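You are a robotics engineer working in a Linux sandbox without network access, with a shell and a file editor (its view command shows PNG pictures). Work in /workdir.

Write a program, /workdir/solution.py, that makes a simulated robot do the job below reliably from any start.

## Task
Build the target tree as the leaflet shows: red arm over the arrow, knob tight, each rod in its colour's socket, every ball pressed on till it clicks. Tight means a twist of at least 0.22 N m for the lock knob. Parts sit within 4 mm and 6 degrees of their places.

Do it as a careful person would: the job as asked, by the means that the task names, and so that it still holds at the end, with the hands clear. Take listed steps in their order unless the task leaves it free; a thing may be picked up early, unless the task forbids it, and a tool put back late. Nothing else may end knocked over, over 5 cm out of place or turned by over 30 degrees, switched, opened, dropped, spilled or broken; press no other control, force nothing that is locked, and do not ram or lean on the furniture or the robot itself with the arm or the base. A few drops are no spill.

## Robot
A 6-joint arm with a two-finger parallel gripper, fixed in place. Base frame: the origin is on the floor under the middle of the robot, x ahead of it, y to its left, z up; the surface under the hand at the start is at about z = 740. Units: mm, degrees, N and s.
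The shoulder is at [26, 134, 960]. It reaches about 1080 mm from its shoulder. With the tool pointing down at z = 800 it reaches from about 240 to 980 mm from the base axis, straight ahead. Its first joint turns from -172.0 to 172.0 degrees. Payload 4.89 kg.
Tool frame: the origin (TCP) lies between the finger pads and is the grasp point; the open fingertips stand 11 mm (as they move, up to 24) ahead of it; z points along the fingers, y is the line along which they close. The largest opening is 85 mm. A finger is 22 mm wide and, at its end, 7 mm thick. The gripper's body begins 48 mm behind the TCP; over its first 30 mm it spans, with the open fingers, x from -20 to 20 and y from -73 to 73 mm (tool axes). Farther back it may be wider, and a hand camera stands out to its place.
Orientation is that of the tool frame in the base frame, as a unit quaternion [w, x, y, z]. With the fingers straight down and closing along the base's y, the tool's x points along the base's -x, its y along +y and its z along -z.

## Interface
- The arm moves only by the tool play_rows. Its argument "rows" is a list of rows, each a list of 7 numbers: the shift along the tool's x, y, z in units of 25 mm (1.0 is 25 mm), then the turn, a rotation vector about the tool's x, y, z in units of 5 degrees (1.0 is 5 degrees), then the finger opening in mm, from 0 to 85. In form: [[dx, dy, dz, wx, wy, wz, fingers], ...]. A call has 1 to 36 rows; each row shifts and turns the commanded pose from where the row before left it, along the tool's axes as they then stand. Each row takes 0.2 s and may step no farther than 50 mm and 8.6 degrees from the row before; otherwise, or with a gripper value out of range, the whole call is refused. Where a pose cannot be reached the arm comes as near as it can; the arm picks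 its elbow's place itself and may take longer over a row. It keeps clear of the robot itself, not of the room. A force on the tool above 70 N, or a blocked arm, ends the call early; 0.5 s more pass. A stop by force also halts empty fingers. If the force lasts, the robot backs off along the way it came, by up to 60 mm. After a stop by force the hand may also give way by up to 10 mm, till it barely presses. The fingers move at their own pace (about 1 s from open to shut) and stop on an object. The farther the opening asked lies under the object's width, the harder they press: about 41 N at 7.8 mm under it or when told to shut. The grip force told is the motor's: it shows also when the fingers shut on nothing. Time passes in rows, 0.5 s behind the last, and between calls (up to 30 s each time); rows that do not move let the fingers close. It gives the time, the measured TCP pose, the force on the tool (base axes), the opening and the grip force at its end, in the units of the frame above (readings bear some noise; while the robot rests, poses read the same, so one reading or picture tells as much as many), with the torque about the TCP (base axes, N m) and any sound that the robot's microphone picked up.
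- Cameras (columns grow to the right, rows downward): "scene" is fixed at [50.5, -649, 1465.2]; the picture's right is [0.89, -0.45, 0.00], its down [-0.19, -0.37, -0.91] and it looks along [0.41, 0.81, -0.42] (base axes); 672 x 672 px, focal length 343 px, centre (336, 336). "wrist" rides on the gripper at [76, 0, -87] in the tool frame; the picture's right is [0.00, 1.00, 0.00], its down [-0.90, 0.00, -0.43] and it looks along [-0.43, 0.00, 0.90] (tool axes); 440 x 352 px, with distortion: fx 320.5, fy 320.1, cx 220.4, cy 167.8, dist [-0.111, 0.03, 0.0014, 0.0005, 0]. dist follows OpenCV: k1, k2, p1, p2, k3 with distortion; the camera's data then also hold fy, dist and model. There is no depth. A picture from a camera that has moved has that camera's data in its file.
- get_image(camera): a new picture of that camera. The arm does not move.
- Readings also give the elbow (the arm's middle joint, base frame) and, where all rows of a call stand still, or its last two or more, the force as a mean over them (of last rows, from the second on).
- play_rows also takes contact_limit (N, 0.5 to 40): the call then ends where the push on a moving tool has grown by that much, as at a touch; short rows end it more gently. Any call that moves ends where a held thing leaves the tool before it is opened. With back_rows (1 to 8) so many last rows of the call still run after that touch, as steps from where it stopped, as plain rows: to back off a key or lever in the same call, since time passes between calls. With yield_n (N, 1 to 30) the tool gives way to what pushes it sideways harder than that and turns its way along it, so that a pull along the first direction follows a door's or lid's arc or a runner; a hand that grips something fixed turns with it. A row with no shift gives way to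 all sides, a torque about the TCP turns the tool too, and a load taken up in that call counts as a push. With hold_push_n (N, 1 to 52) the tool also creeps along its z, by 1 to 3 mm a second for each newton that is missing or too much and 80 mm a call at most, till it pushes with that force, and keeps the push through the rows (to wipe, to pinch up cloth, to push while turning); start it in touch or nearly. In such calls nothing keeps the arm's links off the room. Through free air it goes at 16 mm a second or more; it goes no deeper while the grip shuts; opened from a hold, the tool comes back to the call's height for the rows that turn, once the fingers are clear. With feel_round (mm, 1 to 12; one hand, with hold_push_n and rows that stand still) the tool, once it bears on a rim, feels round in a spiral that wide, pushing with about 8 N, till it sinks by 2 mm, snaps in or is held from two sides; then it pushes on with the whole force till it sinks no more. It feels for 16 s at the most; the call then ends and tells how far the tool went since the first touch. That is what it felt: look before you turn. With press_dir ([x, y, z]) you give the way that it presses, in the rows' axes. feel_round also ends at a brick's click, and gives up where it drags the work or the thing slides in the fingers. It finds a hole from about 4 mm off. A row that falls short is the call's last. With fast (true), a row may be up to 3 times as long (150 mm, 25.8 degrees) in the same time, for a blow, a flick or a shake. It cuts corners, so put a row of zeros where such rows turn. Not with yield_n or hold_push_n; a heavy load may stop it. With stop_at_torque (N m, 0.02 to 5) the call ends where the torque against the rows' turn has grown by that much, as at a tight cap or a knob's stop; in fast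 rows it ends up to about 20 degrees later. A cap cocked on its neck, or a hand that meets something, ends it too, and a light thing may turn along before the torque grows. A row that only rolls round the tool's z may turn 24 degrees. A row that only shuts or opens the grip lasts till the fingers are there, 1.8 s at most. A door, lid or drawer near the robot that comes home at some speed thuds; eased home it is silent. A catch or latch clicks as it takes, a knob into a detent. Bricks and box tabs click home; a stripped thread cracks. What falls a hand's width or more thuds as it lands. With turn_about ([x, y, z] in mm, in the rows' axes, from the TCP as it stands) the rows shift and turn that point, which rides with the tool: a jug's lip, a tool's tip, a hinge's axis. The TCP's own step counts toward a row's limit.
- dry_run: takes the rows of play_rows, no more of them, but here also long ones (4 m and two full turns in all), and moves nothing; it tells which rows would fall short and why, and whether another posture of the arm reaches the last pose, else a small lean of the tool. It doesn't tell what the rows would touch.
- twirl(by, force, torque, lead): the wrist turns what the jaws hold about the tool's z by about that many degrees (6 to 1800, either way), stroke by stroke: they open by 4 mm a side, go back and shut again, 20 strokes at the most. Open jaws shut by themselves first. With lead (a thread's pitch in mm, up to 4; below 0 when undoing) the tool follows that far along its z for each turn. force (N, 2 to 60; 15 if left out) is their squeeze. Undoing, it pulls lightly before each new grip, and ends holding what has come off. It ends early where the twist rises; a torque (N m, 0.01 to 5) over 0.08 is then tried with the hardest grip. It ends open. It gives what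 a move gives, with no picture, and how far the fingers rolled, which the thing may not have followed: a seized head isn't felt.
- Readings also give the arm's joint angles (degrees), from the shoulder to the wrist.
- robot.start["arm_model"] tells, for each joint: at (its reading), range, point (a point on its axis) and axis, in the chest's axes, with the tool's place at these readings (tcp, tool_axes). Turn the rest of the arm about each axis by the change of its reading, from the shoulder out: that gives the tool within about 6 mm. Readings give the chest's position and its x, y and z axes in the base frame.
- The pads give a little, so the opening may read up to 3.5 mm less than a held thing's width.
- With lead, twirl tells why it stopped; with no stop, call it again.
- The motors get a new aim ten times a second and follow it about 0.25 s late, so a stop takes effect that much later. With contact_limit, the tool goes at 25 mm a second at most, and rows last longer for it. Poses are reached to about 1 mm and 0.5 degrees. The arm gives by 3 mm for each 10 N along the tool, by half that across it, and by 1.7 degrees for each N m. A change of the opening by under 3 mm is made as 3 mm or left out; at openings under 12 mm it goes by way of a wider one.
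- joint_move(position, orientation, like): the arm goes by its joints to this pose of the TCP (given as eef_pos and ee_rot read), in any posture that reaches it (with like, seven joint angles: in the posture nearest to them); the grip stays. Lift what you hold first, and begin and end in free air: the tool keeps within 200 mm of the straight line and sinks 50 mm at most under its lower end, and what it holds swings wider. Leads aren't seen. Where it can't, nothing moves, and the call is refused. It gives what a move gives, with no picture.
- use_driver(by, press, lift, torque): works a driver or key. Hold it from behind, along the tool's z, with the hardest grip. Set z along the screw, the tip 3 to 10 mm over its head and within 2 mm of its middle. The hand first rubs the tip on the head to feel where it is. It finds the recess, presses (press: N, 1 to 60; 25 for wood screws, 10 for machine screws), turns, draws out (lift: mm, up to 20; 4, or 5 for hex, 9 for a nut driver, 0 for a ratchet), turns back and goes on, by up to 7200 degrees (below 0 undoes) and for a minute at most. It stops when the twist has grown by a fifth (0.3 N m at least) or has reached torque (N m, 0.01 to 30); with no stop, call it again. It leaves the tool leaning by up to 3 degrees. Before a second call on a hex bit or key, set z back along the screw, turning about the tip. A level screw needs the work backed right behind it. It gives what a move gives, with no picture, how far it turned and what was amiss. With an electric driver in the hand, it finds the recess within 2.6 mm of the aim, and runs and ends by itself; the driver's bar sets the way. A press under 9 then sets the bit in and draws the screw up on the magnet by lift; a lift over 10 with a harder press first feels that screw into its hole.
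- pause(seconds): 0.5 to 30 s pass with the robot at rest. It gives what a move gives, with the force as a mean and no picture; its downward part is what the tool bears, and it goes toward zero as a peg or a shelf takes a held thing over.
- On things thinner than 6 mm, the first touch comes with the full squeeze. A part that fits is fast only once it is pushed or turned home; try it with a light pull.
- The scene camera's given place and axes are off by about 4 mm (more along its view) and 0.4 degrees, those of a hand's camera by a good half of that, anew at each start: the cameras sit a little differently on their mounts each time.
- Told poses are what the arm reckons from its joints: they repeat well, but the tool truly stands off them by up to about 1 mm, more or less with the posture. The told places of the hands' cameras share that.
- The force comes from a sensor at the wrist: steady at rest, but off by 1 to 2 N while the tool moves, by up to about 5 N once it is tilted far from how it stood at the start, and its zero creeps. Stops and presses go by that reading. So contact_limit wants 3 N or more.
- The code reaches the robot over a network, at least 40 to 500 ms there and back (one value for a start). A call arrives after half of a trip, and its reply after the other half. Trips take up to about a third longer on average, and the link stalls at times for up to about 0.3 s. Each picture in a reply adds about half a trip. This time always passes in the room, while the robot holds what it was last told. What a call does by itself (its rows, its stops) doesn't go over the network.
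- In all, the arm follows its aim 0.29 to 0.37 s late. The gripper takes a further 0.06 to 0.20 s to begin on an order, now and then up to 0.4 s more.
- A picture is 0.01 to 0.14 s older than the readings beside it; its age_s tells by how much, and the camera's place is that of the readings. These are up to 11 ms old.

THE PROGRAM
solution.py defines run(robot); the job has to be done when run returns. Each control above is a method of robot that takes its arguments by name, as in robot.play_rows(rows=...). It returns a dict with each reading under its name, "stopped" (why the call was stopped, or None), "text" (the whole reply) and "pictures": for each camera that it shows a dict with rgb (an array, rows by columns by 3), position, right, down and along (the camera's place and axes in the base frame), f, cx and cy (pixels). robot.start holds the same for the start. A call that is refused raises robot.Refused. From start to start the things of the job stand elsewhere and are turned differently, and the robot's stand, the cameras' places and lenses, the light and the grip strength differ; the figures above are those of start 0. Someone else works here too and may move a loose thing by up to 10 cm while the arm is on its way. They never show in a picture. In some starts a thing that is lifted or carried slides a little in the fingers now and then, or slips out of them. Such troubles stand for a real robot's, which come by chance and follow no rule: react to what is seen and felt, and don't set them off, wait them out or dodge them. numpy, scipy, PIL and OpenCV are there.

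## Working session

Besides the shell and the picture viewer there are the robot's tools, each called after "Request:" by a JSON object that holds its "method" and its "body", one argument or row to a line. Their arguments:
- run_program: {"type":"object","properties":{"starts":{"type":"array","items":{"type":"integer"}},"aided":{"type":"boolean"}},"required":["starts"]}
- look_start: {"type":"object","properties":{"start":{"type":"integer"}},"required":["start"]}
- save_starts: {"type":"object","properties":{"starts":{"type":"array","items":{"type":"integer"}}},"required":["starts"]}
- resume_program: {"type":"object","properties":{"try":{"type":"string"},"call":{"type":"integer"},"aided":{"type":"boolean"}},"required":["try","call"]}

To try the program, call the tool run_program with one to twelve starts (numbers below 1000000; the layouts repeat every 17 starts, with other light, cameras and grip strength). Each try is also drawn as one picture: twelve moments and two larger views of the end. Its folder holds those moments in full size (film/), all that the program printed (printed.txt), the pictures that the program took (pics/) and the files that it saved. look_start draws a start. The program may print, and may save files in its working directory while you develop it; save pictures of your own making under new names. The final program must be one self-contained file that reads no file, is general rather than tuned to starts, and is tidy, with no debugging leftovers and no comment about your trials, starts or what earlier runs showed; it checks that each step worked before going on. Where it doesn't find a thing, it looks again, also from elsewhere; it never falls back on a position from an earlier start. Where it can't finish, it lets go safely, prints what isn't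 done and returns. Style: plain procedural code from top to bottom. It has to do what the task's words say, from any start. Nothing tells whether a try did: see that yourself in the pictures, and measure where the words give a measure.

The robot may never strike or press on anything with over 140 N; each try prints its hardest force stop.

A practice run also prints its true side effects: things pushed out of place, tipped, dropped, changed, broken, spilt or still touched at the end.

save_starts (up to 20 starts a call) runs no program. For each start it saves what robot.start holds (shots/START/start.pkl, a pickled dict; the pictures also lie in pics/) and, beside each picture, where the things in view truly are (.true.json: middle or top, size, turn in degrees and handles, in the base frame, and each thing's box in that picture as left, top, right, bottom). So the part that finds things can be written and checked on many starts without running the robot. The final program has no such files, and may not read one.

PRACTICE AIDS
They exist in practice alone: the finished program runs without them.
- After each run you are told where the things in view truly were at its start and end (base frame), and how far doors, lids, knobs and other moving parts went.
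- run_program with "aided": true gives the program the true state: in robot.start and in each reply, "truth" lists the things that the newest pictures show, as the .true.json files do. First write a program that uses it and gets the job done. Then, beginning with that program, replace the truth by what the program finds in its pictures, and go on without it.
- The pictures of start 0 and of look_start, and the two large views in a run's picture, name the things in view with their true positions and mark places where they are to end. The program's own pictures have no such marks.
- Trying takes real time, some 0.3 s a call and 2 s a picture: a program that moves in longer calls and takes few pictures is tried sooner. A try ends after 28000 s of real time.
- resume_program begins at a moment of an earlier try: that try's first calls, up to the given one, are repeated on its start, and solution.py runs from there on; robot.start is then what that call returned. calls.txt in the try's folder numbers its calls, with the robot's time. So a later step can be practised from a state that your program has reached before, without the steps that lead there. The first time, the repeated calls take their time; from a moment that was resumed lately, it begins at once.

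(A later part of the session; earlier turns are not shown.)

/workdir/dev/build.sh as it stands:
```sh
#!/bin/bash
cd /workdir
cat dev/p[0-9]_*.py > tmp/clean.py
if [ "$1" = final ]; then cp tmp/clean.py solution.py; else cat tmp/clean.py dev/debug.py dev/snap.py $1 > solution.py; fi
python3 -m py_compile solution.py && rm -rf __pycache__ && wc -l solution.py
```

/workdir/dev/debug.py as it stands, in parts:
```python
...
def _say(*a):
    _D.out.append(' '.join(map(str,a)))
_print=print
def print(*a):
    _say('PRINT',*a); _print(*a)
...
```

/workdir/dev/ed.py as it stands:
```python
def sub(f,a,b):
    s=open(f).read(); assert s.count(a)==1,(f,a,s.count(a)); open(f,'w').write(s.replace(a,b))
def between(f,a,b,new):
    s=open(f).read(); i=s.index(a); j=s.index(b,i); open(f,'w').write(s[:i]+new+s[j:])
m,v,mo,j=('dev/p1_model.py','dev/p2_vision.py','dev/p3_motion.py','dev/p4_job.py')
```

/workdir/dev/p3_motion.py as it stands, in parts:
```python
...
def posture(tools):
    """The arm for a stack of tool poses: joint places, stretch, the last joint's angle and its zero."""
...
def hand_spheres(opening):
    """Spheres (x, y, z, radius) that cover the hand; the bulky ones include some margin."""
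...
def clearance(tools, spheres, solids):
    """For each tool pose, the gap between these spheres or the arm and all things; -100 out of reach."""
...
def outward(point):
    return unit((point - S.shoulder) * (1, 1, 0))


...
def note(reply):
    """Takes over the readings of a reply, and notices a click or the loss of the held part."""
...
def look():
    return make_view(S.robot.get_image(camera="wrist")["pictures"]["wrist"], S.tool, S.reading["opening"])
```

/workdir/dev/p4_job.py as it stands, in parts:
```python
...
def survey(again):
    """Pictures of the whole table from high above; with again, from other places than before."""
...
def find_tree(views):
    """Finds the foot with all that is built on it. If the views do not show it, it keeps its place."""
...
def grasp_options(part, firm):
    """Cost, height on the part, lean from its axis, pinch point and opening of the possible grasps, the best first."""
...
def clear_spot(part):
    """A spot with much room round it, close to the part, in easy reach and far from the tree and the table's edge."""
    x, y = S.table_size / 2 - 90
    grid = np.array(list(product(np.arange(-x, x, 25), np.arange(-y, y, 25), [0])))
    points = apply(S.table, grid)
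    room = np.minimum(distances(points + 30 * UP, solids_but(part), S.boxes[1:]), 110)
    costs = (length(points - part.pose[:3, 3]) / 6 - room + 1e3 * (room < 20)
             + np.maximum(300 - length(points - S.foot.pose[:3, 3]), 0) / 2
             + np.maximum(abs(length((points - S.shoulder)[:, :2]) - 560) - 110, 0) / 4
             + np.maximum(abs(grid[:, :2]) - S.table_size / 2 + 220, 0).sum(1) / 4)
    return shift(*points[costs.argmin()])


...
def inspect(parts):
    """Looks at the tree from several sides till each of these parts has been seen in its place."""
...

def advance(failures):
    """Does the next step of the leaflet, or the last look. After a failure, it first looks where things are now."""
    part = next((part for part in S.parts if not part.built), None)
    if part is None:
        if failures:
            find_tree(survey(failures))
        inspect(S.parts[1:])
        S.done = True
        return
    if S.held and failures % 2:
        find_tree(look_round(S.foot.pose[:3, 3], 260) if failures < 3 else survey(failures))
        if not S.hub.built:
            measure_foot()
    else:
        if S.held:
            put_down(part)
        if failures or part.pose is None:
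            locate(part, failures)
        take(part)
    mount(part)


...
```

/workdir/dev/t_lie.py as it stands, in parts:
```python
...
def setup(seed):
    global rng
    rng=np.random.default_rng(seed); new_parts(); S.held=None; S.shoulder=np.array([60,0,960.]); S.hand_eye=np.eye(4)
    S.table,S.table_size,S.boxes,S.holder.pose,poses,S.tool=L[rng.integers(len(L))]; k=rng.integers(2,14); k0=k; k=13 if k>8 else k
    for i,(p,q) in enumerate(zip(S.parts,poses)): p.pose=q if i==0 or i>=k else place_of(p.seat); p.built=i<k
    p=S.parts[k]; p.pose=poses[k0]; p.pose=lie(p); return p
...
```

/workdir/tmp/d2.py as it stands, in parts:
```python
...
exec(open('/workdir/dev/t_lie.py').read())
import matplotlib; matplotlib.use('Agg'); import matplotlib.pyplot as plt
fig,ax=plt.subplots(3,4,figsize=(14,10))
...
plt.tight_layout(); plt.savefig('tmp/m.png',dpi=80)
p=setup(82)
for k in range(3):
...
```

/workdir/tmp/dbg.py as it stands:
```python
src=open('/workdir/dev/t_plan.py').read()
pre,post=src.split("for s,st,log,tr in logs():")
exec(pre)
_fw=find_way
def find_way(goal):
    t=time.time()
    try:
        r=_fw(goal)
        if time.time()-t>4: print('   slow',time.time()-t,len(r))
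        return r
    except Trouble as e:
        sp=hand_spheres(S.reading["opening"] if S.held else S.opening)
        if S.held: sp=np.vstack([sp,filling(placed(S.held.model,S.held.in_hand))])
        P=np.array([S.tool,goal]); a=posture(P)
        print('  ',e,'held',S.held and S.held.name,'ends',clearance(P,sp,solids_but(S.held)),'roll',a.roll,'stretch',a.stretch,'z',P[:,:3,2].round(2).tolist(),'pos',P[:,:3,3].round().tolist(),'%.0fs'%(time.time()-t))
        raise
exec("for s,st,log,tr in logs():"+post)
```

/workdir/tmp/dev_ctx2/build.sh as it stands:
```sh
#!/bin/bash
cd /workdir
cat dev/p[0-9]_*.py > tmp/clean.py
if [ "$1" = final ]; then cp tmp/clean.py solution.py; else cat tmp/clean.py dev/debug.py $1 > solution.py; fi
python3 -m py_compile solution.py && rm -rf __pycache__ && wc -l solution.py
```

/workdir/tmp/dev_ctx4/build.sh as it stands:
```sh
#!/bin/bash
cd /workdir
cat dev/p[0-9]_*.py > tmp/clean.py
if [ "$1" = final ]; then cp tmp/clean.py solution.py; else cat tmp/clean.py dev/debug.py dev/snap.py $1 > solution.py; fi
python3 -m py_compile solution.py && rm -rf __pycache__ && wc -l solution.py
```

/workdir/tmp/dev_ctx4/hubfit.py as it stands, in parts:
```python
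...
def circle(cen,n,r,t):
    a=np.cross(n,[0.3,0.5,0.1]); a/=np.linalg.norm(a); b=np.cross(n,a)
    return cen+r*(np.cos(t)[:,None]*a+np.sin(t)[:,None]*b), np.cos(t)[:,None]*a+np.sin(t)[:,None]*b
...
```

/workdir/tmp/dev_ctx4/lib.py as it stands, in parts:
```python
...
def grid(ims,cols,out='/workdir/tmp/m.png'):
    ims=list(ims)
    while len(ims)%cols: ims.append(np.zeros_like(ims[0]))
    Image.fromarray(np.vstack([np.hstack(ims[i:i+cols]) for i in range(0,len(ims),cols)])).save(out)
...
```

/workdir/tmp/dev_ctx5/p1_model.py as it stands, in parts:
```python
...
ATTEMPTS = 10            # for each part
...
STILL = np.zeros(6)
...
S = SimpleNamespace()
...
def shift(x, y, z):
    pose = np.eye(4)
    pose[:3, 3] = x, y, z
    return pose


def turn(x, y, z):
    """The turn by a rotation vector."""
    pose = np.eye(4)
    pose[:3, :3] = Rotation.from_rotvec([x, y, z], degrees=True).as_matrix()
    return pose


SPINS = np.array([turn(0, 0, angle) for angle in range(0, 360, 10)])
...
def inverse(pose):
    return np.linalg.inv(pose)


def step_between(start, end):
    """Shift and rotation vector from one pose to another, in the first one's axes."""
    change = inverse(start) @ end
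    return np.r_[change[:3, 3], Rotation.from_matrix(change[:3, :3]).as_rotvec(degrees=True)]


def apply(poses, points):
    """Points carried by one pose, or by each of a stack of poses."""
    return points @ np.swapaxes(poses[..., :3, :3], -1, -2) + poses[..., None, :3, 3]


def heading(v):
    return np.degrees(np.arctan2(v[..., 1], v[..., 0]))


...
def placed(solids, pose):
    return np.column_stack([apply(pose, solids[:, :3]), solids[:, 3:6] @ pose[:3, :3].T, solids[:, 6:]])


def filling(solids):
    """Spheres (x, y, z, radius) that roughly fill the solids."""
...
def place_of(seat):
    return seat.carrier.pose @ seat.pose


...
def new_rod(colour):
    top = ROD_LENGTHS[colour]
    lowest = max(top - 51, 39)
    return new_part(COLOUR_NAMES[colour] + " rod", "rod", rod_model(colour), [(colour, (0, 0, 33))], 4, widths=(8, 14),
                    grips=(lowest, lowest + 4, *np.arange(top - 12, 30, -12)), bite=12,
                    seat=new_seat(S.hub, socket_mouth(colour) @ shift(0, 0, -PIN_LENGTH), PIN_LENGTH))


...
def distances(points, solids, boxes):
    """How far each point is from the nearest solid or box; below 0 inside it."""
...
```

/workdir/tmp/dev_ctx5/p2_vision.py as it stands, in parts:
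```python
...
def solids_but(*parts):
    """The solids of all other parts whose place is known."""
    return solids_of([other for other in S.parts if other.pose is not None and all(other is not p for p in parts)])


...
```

View /workdir/tmp/m.png

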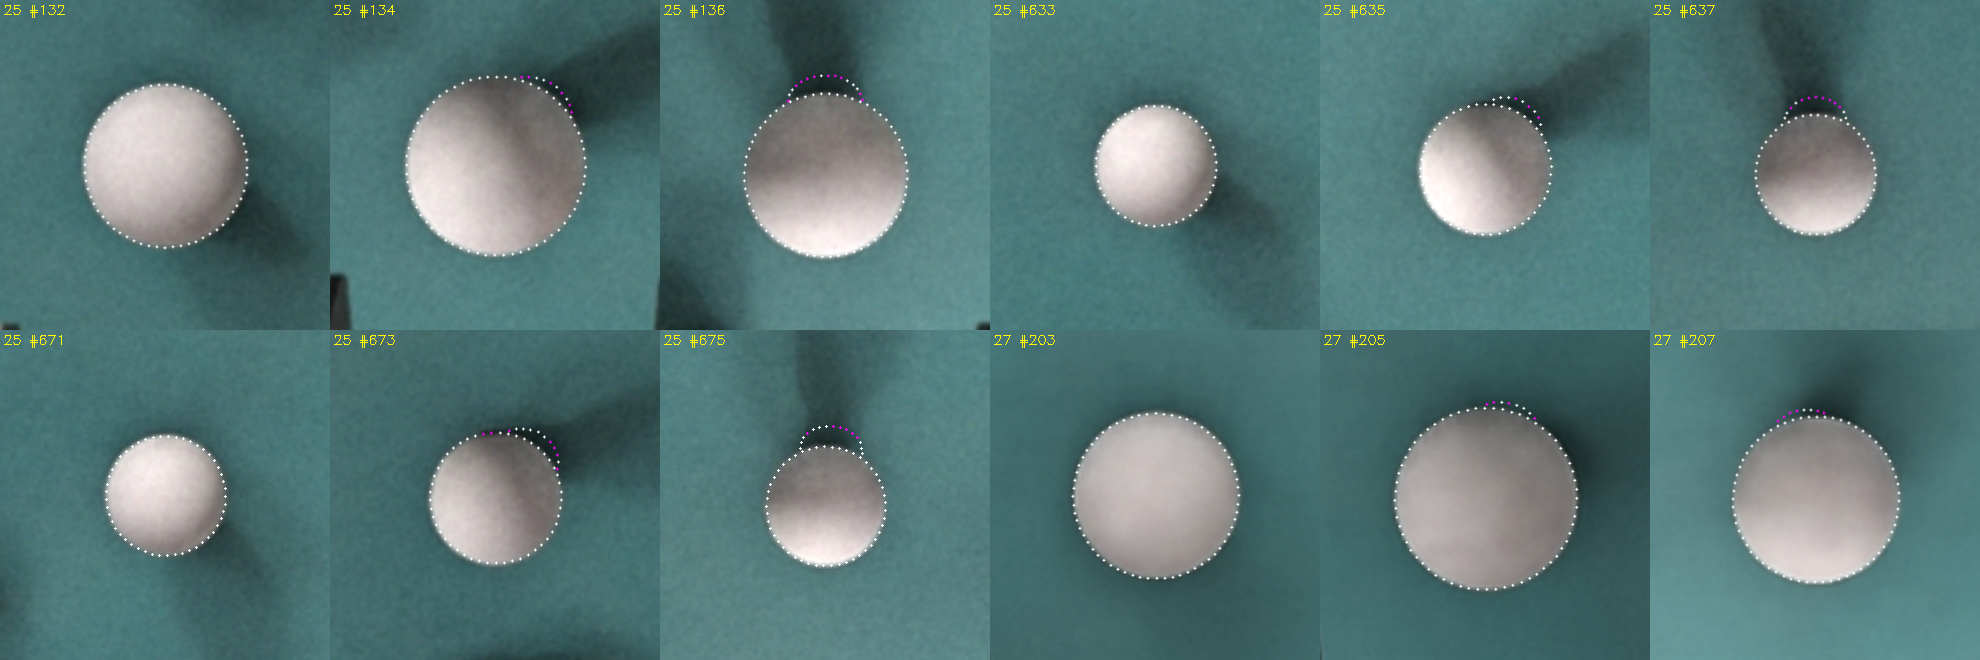

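```bash
cd /workdir; python3 - <<'EOF'
s=open('tmp/d2.py').read()
i=s.index('import matplotlib'); k=s.index('p=setup(82)')
s=s[:i]+'''ims=[]
for seed in (1,18,58,63,68,95,99,112,113,138,146,151):
    p=setup(seed)
    if p.kind=='rod':
        for q in S.parts:
            if q.kind=='rod' and q is not p: q.pose=place_of(q.seat)
    c=p.pose[:3,3]; im=np.full((330,330,3),255,np.uint8); im[0]=im[:,0]=0; px=lambda q:(int(165+(q[0]-c[0])*.8),int(165-(q[1]-c[1])*.8))
    for b in S.boxes[4:]:
        cv2.polylines(im,[np.array([px(q) for q in apply(b.pose,np.array([[-1,-1,-1],[1,-1,-1],[1,1,-1],[-1,1,-1]])*b.half)])],True,(0,0,0))
    for q in S.parts:
        for s in filling(placed(q.model,q.pose)): cv2.circle(im,px(s),int(s[3]*.8),(255,0,0) if q is p else (0,int(min(s[2]-740,180)*1.3),200),1)
    cv2.line(im,px(c),px(c-outward(c)*150),(200,200,0)); cv2.putText(im,f'{seed} {p.name}',(3,14),0,.45,(0,0,0)); ims.append(im)
grid(ims,4)
'''+s[k:]
open('tmp/d2.py','w').write(s)
EOF
OMP_NUM_THREADS=1 python3 tmp/d2.py
```

```text
pos [995.52 353.16 769.12] foot [543. 376. 740.] axis [ 0.34  0.4  -0.85] tool z [ 0.6  -0.22 -0.77] y [0.34 0.94 0.  ] pinch (0, 0, np.float64(17.504424605512092)) 41.0 rel 140.3368448503799
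  spot [945.2  376.97 740.  ] z 0.77 min inf clear [-100. -100. -100. -100. -100. -100. -100. -100. -100. -100. -100. -100.]
  spot [945.2  376.97 740.  ] z 0.69 min inf clear [-100. -100. -100. -100. -100. -100. -100. -100. -100. -100. -100. -100.]
  spot [945.2  376.97 740.  ] z 0.07 min inf clear [-342.5 -342.3 -100.  -100.  -100.  -100.  -100.  -100.  -100.  -100.  -100.  -100. ]
  spot [945.2  376.97 740.  ] z -0.21 min inf clear [-196.4 -194.3 -100.  -100.  -100.  -100.  -100.  -100.  -100.  -100.  -100.  -192.5]
  spot [945.2  376.97 740.  ] z -0.46 min inf clear [ -47.6  -43.2  -40.  -100.  -100.  -100.  -100.  -100.  -100.  -100.  -100.   -40. ]
  spot [945.2  376.97 740.  ] z -0.77 min 1.2259506340274937 clear [ -13.4    0.8   -4.6   -4.6 -100.  -100.  -100.  -100.  -100.  -100.  -100.  -100. ]
pos [942.94 370.9  770.12] foot [543. 376. 740.] axis [ 0.18  0.49 -0.85] tool z [ 0.5   0.   -0.87] y [0. 1. 0.] pinch (0, 0, np.float64(14.504424605512092)) 41.0 rel 145.9981935741398
  spot [927.53 394.66 740.  ] z 0.83 min inf clear [-100. -100. -100. -100. -100. -100. -100. -100. -100. -100. -100. -100.]
  spot [927.53 394.66 740.  ] z 0.72 min inf clear [-100. -100. -100. -100. -100. -100. -100. -100. -100. -100. -100. -100.]
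  spot [927.53 394.66 740.  ] z -0.0 min inf clear [-307.3 -100.  -100.  -100.  -100.  -100.  -100.  -100.  -100.  -100.  -100.  -307.3]
  spot [927.53 394.66 740.  ] z -0.3 min inf clear [-140.9 -107.2 -100.  -100.  -100.  -100.  -100.  -100.  -100.  -100.  -134.7 -143.8]
  spot [927.53 394.66 740.  ] z -0.57 min inf clear [ -19.4  -19.4  -19.4 -100.  -100.  -100.  -100.  -100.  -100.  -100.   -19.4  -19.4]
  spot [927.53 394.66 740.  ] z -0.87 min 5.252262091100698 clear [   3.5    3.5    3.5    3.5 -100.  -100.  -100.  -100.  -100.  -100.  -100.   -39.6]
pos [933.11 391.39 770.12] foot [543. 376. 740.] axis [-0.45  0.26 -0.85] tool z [ 0.49  0.09 -0.87] y [-0.17  0.98  0.  ] pinch (0, 0, np.float64(16.004424605512092)) 41.0 rel 122.59109075189905
  spot [927.53 394.66 740.  ] z 0.54 min inf clear [-100. -100. -100. -100. -100. -100. -100. -100. -100. -100. -100. -100.]
  spot [927.53 394.66 740.  ] z 0.32 min inf clear [-100. -100. -100. -100. -100. -100. -100. -100. -100. -100. -100. -100.]
  spot [927.53 394.66 740.  ] z -0.55 min inf clear [-100.  -100.  -100.  -100.  -100.  -100.  -100.   -18.1  -18.1  -18.1  -18.1  -18.1]
  spot [927.53 394.66 740.  ] z -0.78 min inf clear [-100.  -100.  -100.  -100.  -100.  -100.  -100.   -13.5  -13.5  -13.5  -13.5  -13.5]
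  spot [927.53 394.66 740.  ] z -0.92 min inf clear [-100.  -100.  -100.  -100.  -100.  -100.  -100.  -100.    -3.9   -3.9   -3.9   -3.9]
  spot [927.53 394.66 740.  ] z -0.87 min 1.8862673011876985 clear [   6.1    6.1    6.1 -100.  -100.  -100.  -100.  -100.  -100.  -100.  -100.   -18.4]
```

View /workdir/tmp/m.png

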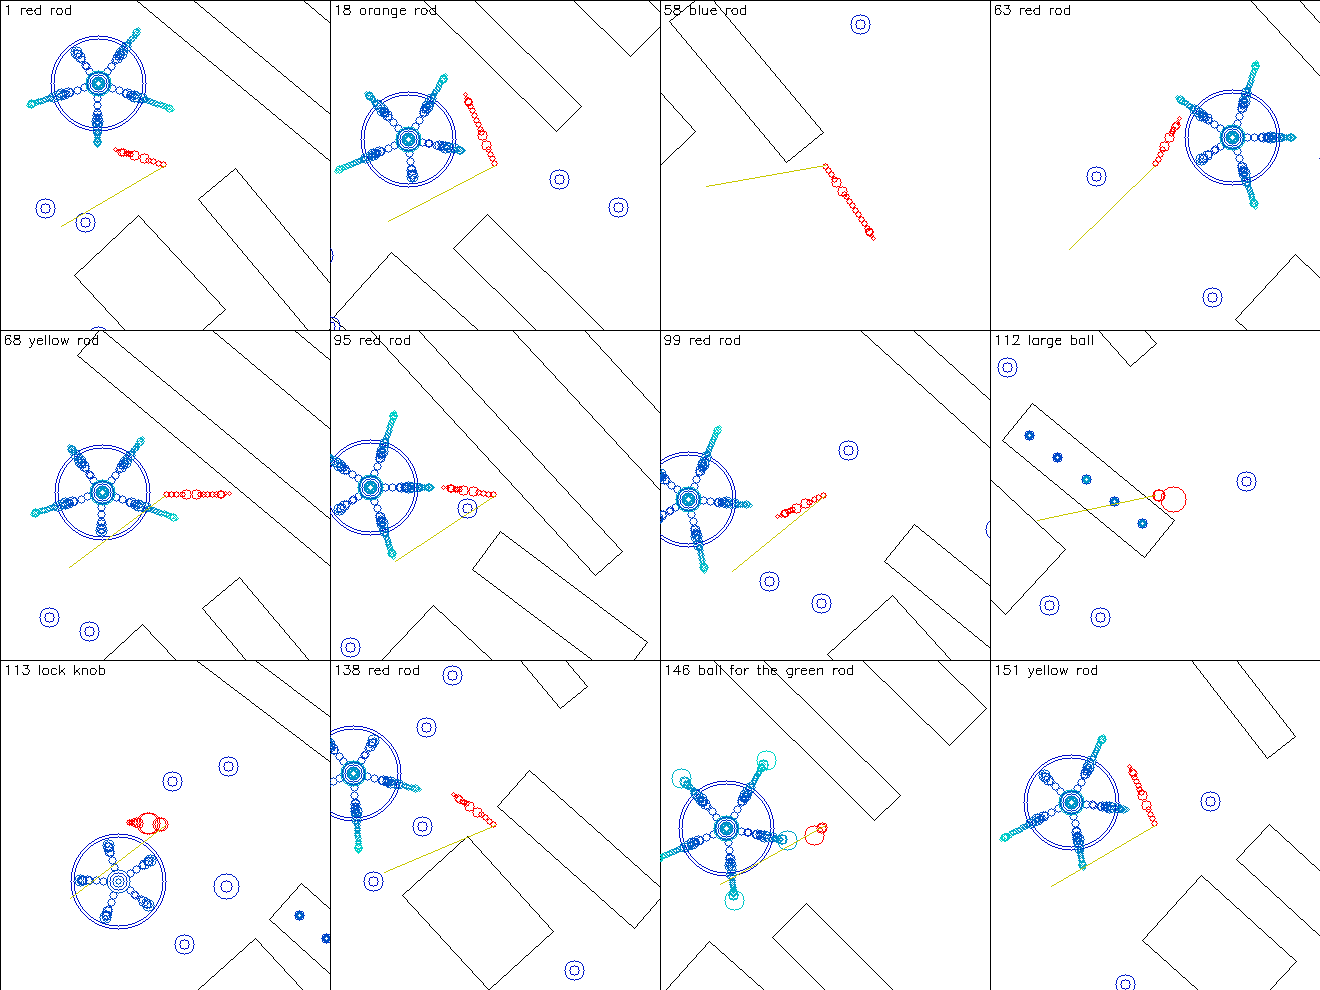

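```bash
cd /workdir; cat > tmp/e.py <<'EOF'
exec(open('dev/ed.py').read())
sub(m,'*np.arange(top - 12, 30, -12)), bite=12','*np.arange(top - 12, 30, -12), 12, 4), bite=12')
sub(j,'- 560) - 110, 0) / 4\n','- 560) - 110, 0) / 1.5\n')
between(j,'def advance(','    if S.held and failures % 2:','''def advance(failures):
    """Does the next step of the leaflet, or the last look. After a failure, it first looks where things are now."""
    due = [part for part in S.parts if not part.built]
    if not due:
        if failures:
            find_tree(survey(failures))
        inspect(S.parts[1:])
        S.done = True
        return
    part, rods = S.held or due[0], [part for part in due if part.kind == "rod"]
    if part.kind == "rod" and not S.held:       # they may go on in any order, so a troublesome one can wait
        part = rods[failures // 2 % len(rods)]
''')
EOF
python3 tmp/e.py
cat > dev/x_drop.py <<'EOF'


# ======== recovery test: lets go of parts on the way, once each
_rng=np.random.default_rng(); _dropped=set(); _P=dict(hub=0.5,knob=0.4,ball=0.4,rod=0.45); ATTEMPTS=6
_travel=travel
def travel(goal):
    p=S.held
    if p and p.name not in _dropped:
        _dropped.add(p.name)
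        if _rng.random()<_P[p.kind]:
            steps,last=[],S.tool
            for leg in find_way(goal):
                for pose in leg: steps.append(step_between(last,pose)); last=pose
            k=min(int(_rng.random()*(len(steps)+1)),30); steps=steps[:k]+[STILL]*4
            rows=[[*map(float,np.asarray(s)/(25,25,25,5,5,5)),0.0 if i<k else p.widths[-1]+20.0] for i,s in enumerate(steps)]
            S.robot.play_rows(rows=rows); _say('DROP',p.name,k); _print('[drop]',p.name)
            note(S.robot.play_rows(rows=[[0,0,0,0,0,0,0.0]]))
    _travel(goal)
EOF
export OMP_NUM_THREADS=1; (timeout 560 python3 dev/t_lie.py s 1 18 58 63 68 82 95 99 109 130 138 151 155 > tmp/o0.txt 2>&1 &  timeout 560 python3 tmp/dbg.py 0 > tmp/o1.txt 2>&1; wait); cat tmp/o0.txt | cut -c1-220; cut -c1-170 tmp/o1.txt | grep -v "^[0-9]* hu:[-0-9,bc a-z:]*s$"; wc -l tmp/o1.txt; dev/build.sh dev/x_drop.py
```

```text
1 red rod NONE[leaf 134 bh 64 rh 58 parts 23 reach 754 dir 133] 27s
18 orange rod MOVE91-90(l-90)>-50,b-2,c0,h47 20s
58 blue rod MOVE91-90(l-90)>-50,b-2,c0,h62 20s
63 red rod NONE[leaf 164 bh 201 rh 223 parts 7 reach 614 dir 17] 26s
68 yellow rod NONE[leaf 11 bh 161 rh 101 parts 17 reach 805 dir -36] 28s
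82 ball for the green rod MOVE148-148(l152)>MOVE148-70(l108)>-20,b9,c0 16s
95 red rod NONE[leaf 23 bh 142 rh 43 parts 6 reach 826 dir 138] 25s
99 red rod NONE[leaf 181 bh 148 rh 107 parts 49 reach 650 dir 165] 25s
109 red rod NONE[leaf 188 bh 74 rh 102 parts 9 reach 622 dir 33] 26s
130 yellow rod NONE[leaf 158 bh 19 rh 2 parts 92 reach 793 dir 133] 29s
138 red rod NONE[leaf 159 bh 26 rh 16 parts 41 reach 750 dir 120] 23s
151 yellow rod MOVE91-90(l-90)>-50,b-2,c0,h39 15s
155 blue rod NONE[leaf 5 bh 123 rh 13 parts 168 reach 929 dir 124] 38s
9 of 13
18 hu:0,b10,c0 lo:0,b10,c1 la:-0,b20,c0 gr:-30,b12,c0 bl:0,b12,c0 or:-10,b12,c0 ye:0,b12,c0 re:-0,b12,c0 ba:0,b15,c0 ba:0,b15,c0 ba:-10,b15,c0 ba:0,b15,c0 ba:-40,b15,c0 9
23 hu:-0,b10,c0 lo:-0,b10,c1 la:0,b20,c0 gr:-10,b12,c0 bl:0,b12,c0 or:0,b12,c0 ye:-10,b12,c0 re:-0,b12,c0 ba:-10,b15,c0 ba:-10,b15,c0 ba:0,b15,c0 ba:0,b15,c0 ba:-20,b15,c
24 hu:-0,b10,c0 lo:-0,b10,c1 la:0,b20,c0 gr:-10,b12,c0 bl:-0,b12,c0 or:-20,b12,c0 ye:0,b12,c0 re:0,b12,c0 ba:-20,b15,c0 ba:0,b15,c0 ba:-30,b15,c0 ba:-0,b15,c0 ba:-10,b15,
32 hu:-0,b10,c0 lo:0,b10,c1 la:-0,b20,c0 gr:0,b12,c0 bl:-20,b12,c0 or:0,b12,c0 ye:0,b12,c0 re:-10,b12,c0 ba:-20,b15,c0 ba:0,b15,c0 ba:-0,b15,c0 ba:-30,b15,c0 ba:-20,b15,c
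15 tmp/o1.txt
1526 solution.py
```

```bash
cd /workdir; cat > tmp/d3.py <<'EOF'
import sys; seeds=list(map(int,sys.argv[1:])); sys.argv=sys.argv[:1]
exec(open('/workdir/dev/t_lie.py').read())
for seed in seeds:
    p=setup(seed)
    if p.kind=='rod':
        for q in S.parts:
            if q.kind=='rod' and q is not p: q.pose=place_of(q.seat)
    frame=p.pose@turn(0,0,heading(p.pose[2,:2])); sol=solids_but(); R=[]
    for cost,h,lean_,pinch,op in grasp_options(p,False):
        if op>17 and p.kind=='rod': continue
        hold=shift(0,0,h)@turn(180,0,0)@turn(0,lean_,0)@inverse(shift(*pinch)); tools=frame@SPINS@hold; sp=hand_spheres(op)
        ok=(tools[:,2,2]<0.05)&posture(tools).reachable
        for T in tools[ok]:
            P=apply(T,sp[:,:3]); t=(P[:,2]-sp[:,3]).min()-740
            if t<1.5: continue
            d=distances(P,sol,S.boxes[1:])-sp[:,3]; R.append((d.min(),clearance(T[None],sp,sol)[0],h,lean_,pinch[2],*sp[d.argmin()],*T[:3,2]))
    R=np.array(R); R=R[np.argsort(-R[:,0])]; print(seed,len(R)); print(R[:6].round(1))
EOF
OMP_NUM_THREADS=1 python3 tmp/d3.py 99 1 138 63
```

```text
99 63
[[   1.3    1.3   44.    90.    19.5   -7.5  -11.5   20.4    3.5    0.     0.    -1. ]
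 [   1.3    1.3   43.    90.    19.5   -7.5  -11.5   20.4    3.5    0.     0.    -1. ]
 [   0.4    0.4   39.    90.    19.5   80.     0.  -103.    35.     0.     0.    -1. ]
 [  -1.8  -13.9    4.    60.    25.5   80.     0.  -103.    35.     0.4    0.4   -0.8]
 [  -3.2   -3.2   32.    80.    21.     0.     0.  -105.    44.     0.2    0.1   -1. ]
 [  -4.    -4.    32.    90.    19.5   80.     0.  -103.    35.     0.     0.    -1. ]]
1 126
[[   4.     4.     4.   -90.    19.5   -7.5   11.5   20.4    3.5    0.    -0.    -1. ]
 [   0.2    0.2   12.   -90.    19.5  -55.     0.  -135.    35.     0.    -0.    -1. ]
 [  -7.    -7.    32.   -90.    19.5    0.   -52.   -78.    24.     0.    -0.    -1. ]
 [  -8.8   -8.8   39.   -90.    19.5    0.   -52.   -78.    24.     0.    -0.    -1. ]
 [  -9.    -9.    44.   -90.    19.5    0.   -52.   -78.    24.     0.    -0.    -1. ]
 [  -9.    -9.    44.    90.    19.5    0.    52.   -78.    24.     0.    -0.    -1. ]]
138 126
[[  -1.6   -1.6   12.   -90.    19.5    4.5  -15.5   -1.1    7.5    0.    -0.    -1. ]
 [  -1.8   -7.4   12.   -60.    25.5    0.     0.  -145.    46.     0.3   -0.4   -0.8]
 [  -1.8   -6.5    4.   -60.    25.5    4.5  -15.5   -1.1    7.5    0.3   -0.4   -0.8]
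 [  -1.8   -6.5    4.    60.    25.5   -4.5   15.5   -1.1    7.5    0.3   -0.4   -0.8]
 [  -2.    -2.     4.   -90.    19.5    4.5  -15.5   -1.1    7.5    0.    -0.    -1. ]
 [  -2.1   -7.4   12.    60.    25.5   80.     0.  -103.    35.     0.3   -0.4   -0.8]]
63 124
[[  -2.4   -2.4    4.   -90.    19.5  -55.     0.  -135.    35.    -0.    -0.    -1. ]
 [  -7.8   -7.8   12.   -90.    19.5  -55.     0.  -135.    35.    -0.    -0.    -1. ]
 [ -13.5  -13.5   44.   -50.    27.     9.   -20.   -52.    13.    -0.3   -0.6   -0.8]
 [ -13.5  -13.5   44.    50.    27.    -9.    20.   -52.    13.    -0.3   -0.6   -0.8]
 [ -13.6  -13.6   43.    50.    27.    -9.    20.   -52.    13.    -0.3   -0.6   -0.8]
 [ -13.6  -13.6   43.   -50.    27.     9.   -20.   -52.    13.    -0.3   -0.6   -0.8]]
```

Request:
{"method": "run_program", "body": {
  "starts": [34,35,36,37,38,39,40,41],
  "aided": true
}}

```text
start 34: the program ran to its end; ended at 1610 s after 728 calls; force stops 0; side effects: none; picture: runs/017_start34/film.png
truly, at the start (base frame, mm): target tree foot middle [517.0, 455.0, 784.0], turned -67.0 degrees; five-arm hub middle [351.0, 617.0, 757.0], turned -168.0 degrees; red target rod middle [775.0, 421.0, 778.0], turned -37.0 degrees; blue target rod middle [883.0, 340.0, 800.0], turned -37.0 degrees; yellow target rod middle [739.0, 448.0, 785.0], turned -37.0 degrees; green target rod middle [811.0, 394.0, 808.0], turned -37.0 degrees; orange target rod middle [847.0, 367.0, 793.0], turned -37.0 degrees; lock knob middle [448.0, 691.0, 764.0], turned -125.0 degrees; target ball middle [845.0, 185.0, 756.0], turned 155.0 degrees; target ball middle [656.0, 402.0, 756.0], turned -158.0 degrees; target ball middle [891.0, 441.0, 756.0],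 turned 113.0 degrees; target ball middle [640.0, 200.0, 756.0], turned 88.0 degrees; target ball middle [592.0, 326.0, 756.0], turned -22.0 degrees; large target ball middle [553.0, 283.0, 761.0], turned -30.0 degrees; ball holder middle [728.0, 262.0, 745.0], turned -45.0 degrees; rod holder middle [811.0, 394.0, 752.0], turned -37.0 degrees
truly, at the end (base frame, mm): target tree foot middle [517.0, 455.0, 784.0], turned -67.0 degrees; five-arm hub middle [513.0, 453.0, 802.0], turned -65.0 degrees; red target rod middle [466.0, 431.0, 827.0], turned -36.0 degrees; blue target rod middle [525.0, 388.0, 846.0], turned 155.0 degrees; yellow target rod middle [576.0, 443.0, 833.0], turned -32.0 degrees; green target rod middle [552.0, 517.0, 853.0], turned 168.0 degrees; orange target rod middle [474.0, 502.0, 840.0], turned 137.0 degrees; lock knob middle [517.0, 455.0, 841.0], turned -50.0 degrees; target ball middle [529.0, 357.0, 903.0], turned 173.0 degrees; target ball middle [570.0, 548.0, 916.0], turned 146.0 degrees; target ball middle [600.0, 439.0, 877.0], turned 108.0 degrees; target ball middle [455.0, 522.0, 890.0], turned 131.0 degrees; target ball middle [448.0, 423.0, 864.0], turned -11.0 degrees; large target ball middle [517.0, 455.0, 878.0], turned -16.0 degrees; rod holder middle [787.0, 384.0, 752.0], turned -48.0 degrees; target tree leaflet middle [774.0, 694.0, 873.0], turned -50.0 degrees
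[drop] green rod
the green rod slipped out of the fingers
[drop] blue rod
[slid] blue rod [-0.5  0.6 -3.2 -0.2 -1.7  0. ]
[slid] blue rod [-0.8  0.4 -3.8 -0.1 -0.1 -0.2]
not seen on the tree: blue rod
[drop] orange rod
the orange rod slipped out of the fingers
[slid] orange rod [ 0.6  0.  -0.7  0.  -0.6 -0. ]
[slid] orange rod [-1.4  0.   0.2 -0.  -7.3 -0.1]
[slid] orange rod [ 1.7  0.4 -2.1  0.  -6.   0.1]
the orange rod did not find its seat
[drop] ball for the red rod
the ball for the red rod slipped out of the fingers
[drop] ball for the yellow rod
the ball for the yellow rod slipped out of the fingers
built 13 of 13; sim 1610 s, real 2037 s, calls 728

start 35: the program ran to its end; ended at 921 s after 395 calls; force stops 1, the hardest at 70 N; side effects: tt holder a tipped; tt rod1 is still touched; picture: runs/017_start35/film.png
truly, at the start (base frame, mm): target tree foot middle [609.0, 506.0, 784.0], turned -100.0 degrees; five-arm hub middle [413.0, 726.0, 757.0], turned -32.0 degrees; red target rod middle [807.0, 372.0, 778.0], turned -41.0 degrees; blue target rod middle [908.0, 282.0, 800.0], turned -41.0 degrees; yellow target rod middle [773.0, 401.0, 785.0], turned -41.0 degrees; green target rod middle [841.0, 342.0, 808.0], turned -41.0 degrees; orange target rod middle [874.0, 312.0, 793.0], turned -41.0 degrees; lock knob middle [320.0, 542.0, 764.0], turned 108.0 degrees; target ball middle [814.0, 118.0, 756.0], turned 175.0 degrees; target ball middle [678.0, 183.0, 756.0], turned 61.0 degrees; target ball middle [558.0, 320.0, 756.0], turned 73.0 degrees; target ball middle [487.0, 349.0, 756.0], turned -101.0 degrees; target ball middle [588.0, 360.0, 756.0], turned -120.0 degrees; large target ball middle [673.0, 386.0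, 761.0], turned -44.0 degrees
truly, at the end (base frame, mm): target tree foot middle [588.0, 573.0, 784.0], turned -53.0 degrees; five-arm hub middle [585.0, 570.0, 802.0], turned -53.0 degrees; red target rod middle [492.0, 400.0, 747.0], turned 140.0 degrees; blue target rod middle [612.0, 507.0, 1036.0], turned -165.0 degrees; yellow target rod middle [536.0, 390.0, 768.0], turned 143.0 degrees; green target rod middle [749.0, 574.0, 746.0], turned 39.0 degrees; orange target rod middle [424.0, 470.0, 767.0], turned 139.0 degrees; lock knob middle [588.0, 573.0, 841.0], turned -136.0 degrees; target ball middle [814.0, 118.0, 756.0], turned 175.0 degrees; target ball middle [678.0, 183.0, 756.0], turned 61.0 degrees; target ball middle [558.0, 320.0, 756.0], turned 73.0 degrees; target ball middle [487.0, 349.0, 756.0], turned -101.0 degrees; target ball middle [585.0, 365.0, 756.0], turned -129.0 degrees; large target ball middle [588.0, 573.0, 878.0], turned 14.0 degrees; rod holder middle [490.0, 477.0, 770.0], turned 141.0 degrees; target tree leaflet middle [835.0, 635.0, 873.0], turned -51.0 degrees
[drop] hub
the hub slipped out of the fingers
[drop] green rod
[slid] green rod [-0.1 -0.8  0.6  0.1 -2.3 -3.4]
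the green rod did not go home
not seen on the tree: green rod
[drop] blue rod
the blue rod slipped out of the fingers
the blue rod touched something on its way to its seat
there is no room for the hand where it should go
the blue rod did not find its seat
there is no room for the hand where it should go
there is no room for the hand where it should go
Not done: green rod, blue rod, orange rod, yellow rod, red rod, ball for the red rod, ball for the yellow rod, ball for the orange rod, ball for the blue rod, ball for the green rod
built 3 of 13; sim 921 s, real 1265 s, calls 395

start 36: the program ran to its end; ended at 1365 s after 617 calls; force stops 0; side effects: none; picture: runs/017_start36/film.png
truly, at the start (base frame, mm): target tree foot middle [525.0, 377.0, 784.0], turned 179.0 degrees; five-arm hub middle [327.0, 440.0, 757.0], turned -26.0 degrees; red target rod middle [743.0, 220.0, 778.0], turned -38.0 degrees; blue target rod middle [850.0, 137.0, 800.0], turned -38.0 degrees; yellow target rod middle [708.0, 248.0, 785.0], turned -38.0 degrees; green target rod middle [779.0, 192.0, 808.0], turned -38.0 degrees; orange target rod middle [815.0, 165.0, 793.0], turned -38.0 degrees; lock knob middle [490.0, 200.0, 764.0], turned -113.0 degrees; target ball middle [797.0, 20.0, 756.0], turned -136.0 degrees; target ball middle [460.0, 148.0, 756.0], turned -33.0 degrees; target ball middle [733.0, 35.0, 756.0], turned 121.0 degrees; target ball middle [681.0, 332.0, 756.0], turned 80.0 degrees; target ball middle [979.0, 190.0, 756.0], turned -137.0 degrees; large target ball middle [896.0, 51.0, 761.0], turned -179.0 degrees; target tree leaflet middle [765.0, 559.0, 873.0], turned -49.0 degrees
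truly, at the end (base frame, mm): target tree foot middle [526.0, 377.0, 784.0], turned 179.0 degrees; five-arm hub middle [525.0, 382.0, 802.0], turned 180.0 degrees; red target rod middle [525.0, 434.0, 827.0], turned 2.0 degrees; blue target rod middle [461.0, 398.0, 846.0], turned 28.0 degrees; yellow target rod middle [490.0, 329.0, 833.0], turned -25.0 degrees; green target rod middle [567.0, 319.0, 853.0], turned -54.0 degrees; orange target rod middle [586.0, 397.0, 840.0], turned 73.0 degrees; lock knob middle [526.0, 377.0, 841.0], turned -11.0 degrees; target ball middle [475.0, 309.0, 877.0], turned -110.0 degrees; target ball middle [588.0, 291.0, 916.0], turned 40.0 degrees; target ball middle [612.0, 406.0, 890.0], turned 154.0 degrees; target ball middle [525.0, 454.0, 864.0], turned 71.0 degrees; target ball middle [431.0, 408.0, 903.0], turned -106.0 degrees; large target ball middle [526.0, 377.0, 878.0], turned -139.0 degrees; target tree leaflet middle [765.0, 559.0, 873.0], turned -49.0 degrees; ball holder middle [658.0, 120.0, 745.0], turned -45.0 degrees
[drop] hub
the hub slipped out of the fingers
[drop] green rod
the green rod slipped out of the fingers
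[drop] blue rod
the blue rod slipped out of the fingers
[drop] orange rod
the orange rod slipped out of the fingers
[drop] ball for the red rod
the ball for the red rod slipped out of the fingers
built 13 of 13; sim 1365 s, real 1752 s, calls 617

start 37: the program ran to its end; ended at 2274 s after 928 calls; force stops 0; side effects: none; picture: runs/017_start37/film.png
truly, at the start (base frame, mm): target tree foot middle [522.0, 447.0, 784.0], turned 77.0 degrees; five-arm hub middle [383.0, 674.0, 757.0], turned -56.0 degrees; red target rod middle [861.0, 309.0, 778.0], turned -40.0 degrees; blue target rod middle [965.0, 223.0, 800.0], turned -40.0 degrees; yellow target rod middle [826.0, 337.0, 785.0], turned -40.0 degrees; green target rod middle [896.0, 280.0, 808.0], turned -40.0 degrees; lock knob middle [710.0, 539.0, 764.0], turned -131.0 degrees; target ball middle [632.0, 284.0, 756.0], turned -90.0 degrees; target ball middle [916.0, 92.0, 756.0], turned -5.0 degrees; target ball middle [670.0, 166.0, 756.0], turned 148.0 degrees; large target ball middle [749.0, 99.0, 761.0], turned 132.0 degrees; ball holder middle [764.0, 226.0, 745.0], turned -45.0 degrees
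truly, at the end (base frame, mm): target tree foot middle [522.0, 447.0, 784.0], turned 77.0 degrees; five-arm hub middle [527.0, 446.0, 802.0], turned 78.0 degrees; red target rod middle [577.0, 435.0, 827.0], turned 80.0 degrees; blue target rod middle [555.0, 506.0, 846.0], turned 16.0 degrees; yellow target rod middle [482.0, 492.0, 833.0], turned -3.0 degrees; green target rod middle [457.0, 418.0, 853.0], turned 94.0 degrees; orange target rod middle [529.0, 383.0, 840.0], turned -19.0 degrees; lock knob middle [522.0, 447.0, 841.0], turned -49.0 degrees; target ball middle [532.0, 355.0, 890.0], turned 26.0 degrees; target ball middle [571.0, 533.0, 903.0], turned -44.0 degrees; target ball middle [466.0, 510.0, 877.0], turned 46.0 degrees; target ball middle [424.0, 403.0, 916.0], turned -162.0 degrees; target ball middle [598.0, 431.0, 864.0], turned -114.0 degrees; large target ball middle [522.0, 447.0, 878.0], turned 160.0 degrees; target tree leaflet middle [795.0, 657.0, 873.0], turned -42.0 degrees; ball holder middle [764.0, 226.0, 745.0], turned -45.0 degrees
[drop] hub
the hub slipped out of the fingers
[drop] lock knob
the lock knob slipped out of the fingers
the lock knob slipped out of the fingers
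[drop] green rod
the green rod slipped out of the fingers
the green rod slipped out of the fingers
[drop] red rod
the red rod slipped out of the fingers
the red rod is not where it was seen
[slid] red rod [-0.7  0.3  6.3 -0.1 -5.  -1.8]
the red rod slipped out of the fingers
[drop] ball for the red rod
the ball for the red rod slipped out of the fingers
[drop] ball for the yellow rod
the ball for the yellow rod slipped out of the fingers
[drop] ball for the green rod
the ball for the green rod slipped out of the fingers
built 13 of 13; sim 2274 s, real 2722 s, calls 928

start 38: the program ran to its end; ended at 1656 s after 751 calls; force stops 0; side effects: none; picture: runs/017_start38/film.png
truly, at the start (base frame, mm): target tree foot middle [507.0, 320.0, 784.0], turned 52.0 degrees; five-arm hub middle [350.0, 431.0, 757.0], turned 117.0 degrees; red target rod middle [767.0, 249.0, 778.0], turned -41.0 degrees; blue target rod middle [868.0, 160.0, 800.0], turned -41.0 degrees; yellow target rod middle [733.0, 279.0, 785.0], turned -41.0 degrees; green target rod middle [800.0, 219.0, 808.0], turned -41.0 degrees; orange target rod middle [834.0, 190.0, 793.0], turned -41.0 degrees; lock knob middle [531.0, 525.0, 764.0], turned 46.0 degrees; target ball middle [925.0, 247.0, 756.0], turned -81.0 degrees; target ball middle [575.0, 445.0, 756.0], turned -113.0 degrees; target ball middle [645.0, 464.0, 756.0], turned -101.0 degrees; target ball middle [589.0, 241.0, 756.0], turned 63.0 degrees; target ball middle [1014.0, 226.0, 756.0], turned -128.0 degrees; large target ball middle [642.0, 315.0, 761.0], turned 47.0 degrees; target tree leaflet middle [694.0, 652.0, 873.0], turned -37.0 degrees
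truly, at the end (base frame, mm): target tree foot middle [551.0, 352.0, 784.0], turned 51.0 degrees; five-arm hub middle [554.0, 350.0, 802.0], turned 51.0 degrees; red target rod middle [594.0, 317.0, 827.0], turned -41.0 degrees; blue target rod middle [608.0, 389.0, 846.0], turned 40.0 degrees; yellow target rod middle [536.0, 411.0, 833.0], turned -150.0 degrees; green target rod middle [480.0, 357.0, 853.0], turned 106.0 degrees; orange target rod middle [527.0, 293.0, 840.0], turned -41.0 degrees; lock knob middle [551.0, 352.0, 841.0], turned 123.0 degrees; target ball middle [634.0, 407.0, 903.0], turned -67.0 degrees; target ball middle [530.0, 434.0, 877.0], turned 21.0 degrees; target ball middle [610.0, 303.0, 864.0], turned -52.0 degrees; target ball middle [517.0, 267.0, 890.0], turned 48.0 degrees; target ball middle [444.0, 359.0, 916.0], turned 112.0 degrees; large target ball middle [551.0, 352.0, 878.0], turned 55.0 degrees; ball holder middle [693.0, 156.0, 745.0], turned -45.0 degrees; target tree leaflet middle [694.0, 652.0, 873.0], turned -37.0 degrees
[drop] large ball
the large ball slipped out of the fingers
[drop] green rod
the green rod slipped out of the fingers
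[drop] blue rod
the blue rod slipped out of the fingers
[slid] blue rod [ 1.   0.  -0.1 -0.  -1.4  0. ]
[slid] blue rod [-0.3 -0.   4.3 -0.   0.   0.2]
[slid] blue rod [-3.4 -0.  -1.9  0.  -0.8 -0.3]
[slid] blue rod [ 5.1 -0.4 -0.3 -0.  -7.6 -0.4]
[slid] blue rod [-4.1  0.1 -0.3  0.   7.4 -0.2]
the blue rod did not find its seat
[drop] yellow rod
the yellow rod slipped out of the fingers
the yellow rod is not where it was seen
[drop] ball for the green rod
the ball for the green rod slipped out of the fingers
the ball for the green rod cannot be gripped where it is
the ball for the green rod cannot be gripped where it is
the hand touched something on its way to the ball for the green rod
built 13 of 13; sim 1656 s, real 2089 s, calls 751

start 39: the program ran to its end; ended at 403 s after 219 calls; force stops 0; side effects: none; picture: runs/017_start39/film.png
truly, at the start (base frame, mm): target tree foot middle [505.0, 329.0, 784.0], turned -114.0 degrees; five-arm hub middle [326.0, 465.0, 757.0], turned 141.0 degrees; red target rod middle [745.0, 218.0, 778.0], turned -47.0 degrees; blue target rod middle [837.0, 119.0, 800.0], turned -47.0 degrees; yellow target rod middle [714.0, 251.0, 785.0], turned -47.0 degrees; green target rod middle [776.0, 185.0, 808.0], turned -47.0 degrees; orange target rod middle [807.0, 152.0, 793.0], turned -47.0 degrees; lock knob middle [360.0, 305.0, 764.0], turned -147.0 degrees; target ball middle [474.0, 187.0, 756.0], turned -14.0 degrees; target ball middle [567.0, 63.0, 756.0], turned 168.0 degrees; target ball middle [734.0, 14.0, 756.0], turned -63.0 degrees; target ball middle [603.0, 427.0, 756.0], turned -132.0 degrees; target ball middle [563.0, 198.0, 756.0], turned -67.0 degrees; large target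 ball middle [637.0, 290.0, 761.0], turned -97.0 degrees
truly, at the end (base frame, mm): target tree foot middle [505.0, 329.0, 784.0], turned -114.0 degrees; five-arm hub middle [501.0, 331.0, 802.0], turned -113.0 degrees; red target rod middle [745.0, 218.0, 778.0], turned -47.0 degrees; blue target rod middle [837.0, 119.0, 800.0], turned -47.0 degrees; yellow target rod middle [714.0, 251.0, 785.0], turned -47.0 degrees; green target rod middle [776.0, 185.0, 808.0], turned -47.0 degrees; orange target rod middle [807.0, 152.0, 793.0], turned -47.0 degrees; lock knob middle [500.0, 203.0, 754.0], turned -145.0 degrees; target ball middle [474.0, 187.0, 756.0], turned -14.0 degrees; target ball middle [567.0, 63.0, 756.0], turned 168.0 degrees; target ball middle [734.0, 14.0, 756.0], turned -63.0 degrees; target ball middle [603.0, 427.0, 756.0], turned -132.0 degrees; target ball middle [563.0, 198.0, 756.0], turned -67.0 degrees; large target ball middle [637.0, 290.0, 761.0], turned -97.0 degrees; ball holder middle [658.0, 120.0, 745.0], turned -45.0 degrees; rod holder middle [776.0, 185.0, 752.0], turned -47.0 degrees
[drop] lock knob
the lock knob slipped out of the fingers
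the lock knob cannot be gripped where it is
the lock knob cannot be gripped where it is
the lock knob cannot be gripped where it is
the lock knob cannot be gripped where it is
the lock knob cannot be gripped where it is
Not done: lock knob, large ball, green rod, blue rod, orange rod, yellow rod, red rod, ball for the red rod, ball for the yellow rod, ball for the orange rod, ball for the blue rod, ball for the green rod
built 1 of 13; sim 403 s, real 518 s, calls 219

start 40: the program ran to its end; ended at 1518 s after 651 calls; force stops 0; side effects: none; picture: runs/017_start40/film.png
truly, at the start (base frame, mm): target tree foot middle [592.0, 467.0, 784.0], turned -54.0 degrees; five-arm hub middle [440.0, 683.0, 757.0], turned -157.0 degrees; red target rod middle [793.0, 345.0, 778.0], turned -37.0 degrees; blue target rod middle [901.0, 263.0, 800.0], turned -37.0 degrees; yellow target rod middle [757.0, 372.0, 785.0], turned -37.0 degrees; green target rod middle [829.0, 318.0, 808.0], turned -37.0 degrees; orange target rod middle [865.0, 290.0, 793.0], turned -37.0 degrees; lock knob middle [526.0, 317.0, 764.0], turned -96.0 degrees; target ball middle [713.0, 441.0, 756.0], turned -21.0 degrees; target ball middle [709.0, 65.0, 756.0], turned -2.0 degrees; target ball middle [422.0, 418.0, 756.0], turned 125.0 degrees; target ball middle [896.0, 128.0, 756.0], turned -75.0 degrees; target ball middle [567.0, 267.0, 756.0], turned -60.0 degrees; large target ball middle [779.0, 110.0, 761.0], turned 157.0 degrees; ball holder middle [693.0, 226.0, 745.0], turned -45.0 degrees
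truly, at the end (base frame, mm): target tree foot middle [592.0, 467.0, 784.0], turned -54.0 degrees; five-arm hub middle [588.0, 464.0, 802.0], turned -54.0 degrees; red target rod middle [546.0, 434.0, 827.0], turned 108.0 degrees; blue target rod middle [612.0, 403.0, 846.0], turned -96.0 degrees; yellow target rod middle [652.0, 467.0, 833.0], turned -169.0 degrees; green target rod middle [614.0, 535.0, 853.0], turned -60.0 degrees; orange target rod middle [540.0, 505.0, 840.0], turned -1.0 degrees; lock knob middle [592.0, 467.0, 841.0], turned -10.0 degrees; target ball middle [517.0, 521.0, 890.0], turned -81.0 degrees; target ball middle [622.0, 372.0, 903.0], turned 16.0 degrees; target ball middle [529.0, 422.0, 864.0], turned 121.0 degrees; target ball middle [625.0, 568.0, 916.0], turned 22.0 degrees; target ball middle [676.0, 467.0, 877.0], turned -54.0 degrees; large target ball middle [592.0, 467.0, 878.0], turned -167.0 degrees; target tree leaflet middle [802.0, 581.0, 873.0], turned -47.0 degrees; ball holder middle [693.0, 226.0, 745.0], turned -45.0 degrees
the hub slipped out of the fingers
[drop] green rod
the green rod slipped out of the fingers
[drop] blue rod
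the blue rod slipped out of the fingers
[drop] yellow rod
the yellow rod slipped out of the fingers
[slid] yellow rod [ 1.5  0.1  1.9 -0.2  3.2  2.6]
[drop] red rod
the red rod slipped out of the fingers
[drop] ball for the orange rod
the ball for the orange rod slipped out of the fingers
built 13 of 13; sim 1518 s, real 1949 s, calls 651

start 41: the program ran to its end; ended at 1618 s after 679 calls; force stops 0; side effects: tt ball2 on the floor; picture: runs/017_start41/film.png
truly, at the start (base frame, mm): target tree foot middle [625.0, 486.0, 784.0], turned -145.0 degrees; five-arm hub middle [346.0, 502.0, 757.0], turned 66.0 degrees; red target rod middle [817.0, 303.0, 778.0], turned -48.0 degrees; blue target rod middle [908.0, 204.0, 800.0], turned -48.0 degrees; yellow target rod middle [787.0, 337.0, 785.0], turned -48.0 degrees; green target rod middle [847.0, 270.0, 808.0], turned -48.0 degrees; orange target rod middle [877.0, 237.0, 793.0], turned -48.0 degrees; lock knob middle [541.0, 559.0, 764.0], turned -29.0 degrees; target ball middle [990.0, 337.0, 756.0], turned -63.0 degrees; target ball middle [414.0, 418.0, 756.0], turned -73.0 degrees; target ball middle [625.0, 170.0, 756.0], turned 88.0 degrees; target ball middle [609.0, 313.0, 756.0], turned 99.0 degrees; target ball middle [559.0, 330.0, 756.0], turned 49.0 degrees; large target ball middle [694.0, 317.0, 761.0], turned -61.0 degrees
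truly, at the end (base frame, mm): target tree foot middle [625.0, 486.0, 784.0], turned -146.0 degrees; five-arm hub middle [622.0, 489.0, 802.0], turned -145.0 degrees; red target rod middle [593.0, 532.0, 827.0], turned -8.0 degrees; blue target rod middle [560.0, 466.0, 846.0], turned -14.0 degrees; yellow target rod middle [624.0, 426.0, 833.0], turned -35.0 degrees; green target rod middle [692.0, 463.0, 853.0], turned -40.0 degrees; orange target rod middle [664.0, 537.0, 840.0], turned 77.0 degrees; lock knob middle [625.0, 486.0, 841.0], turned 77.0 degrees; target ball middle [530.0, 457.0, 903.0], turned -58.0 degrees; target ball middle [581.0, 549.0, 864.0], turned -70.0 degrees; target ball middle [377.0, 113.0, 11.0], turned 82.0 degrees; target ball middle [681.0, 559.0, 890.0], turned 115.0 degrees; target ball middle [624.0, 401.0, 877.0], turned 44.0 degrees; large target ball middle [625.0, 486.0, 878.0], turned 78.0 degrees; ball holder middle [695.0, 224.0, 745.0], turned -46.0 degrees; rod holder middle [847.0, 270.0, 752.0], turned -48.0 degrees
there is no room for the hand where it should go
the foot is not where it was seen
[drop] large ball
the large ball slipped out of the fingers
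[drop] orange rod
the orange rod slipped out of the fingers
[drop] ball for the blue rod
the ball for the blue rod slipped out of the fingers
the ball for the green rod is not where it was seen
the ball for the green rod is not where it was seen
the ball for the green rod is not where it was seen
the ball for the green rod is not where it was seen
the ball for the green rod is not where it was seen
the ball for the green rod is not where it was seen
Not done: ball for the green rod
built 12 of 13; sim 1618 s, real 1961 s, calls 679
```

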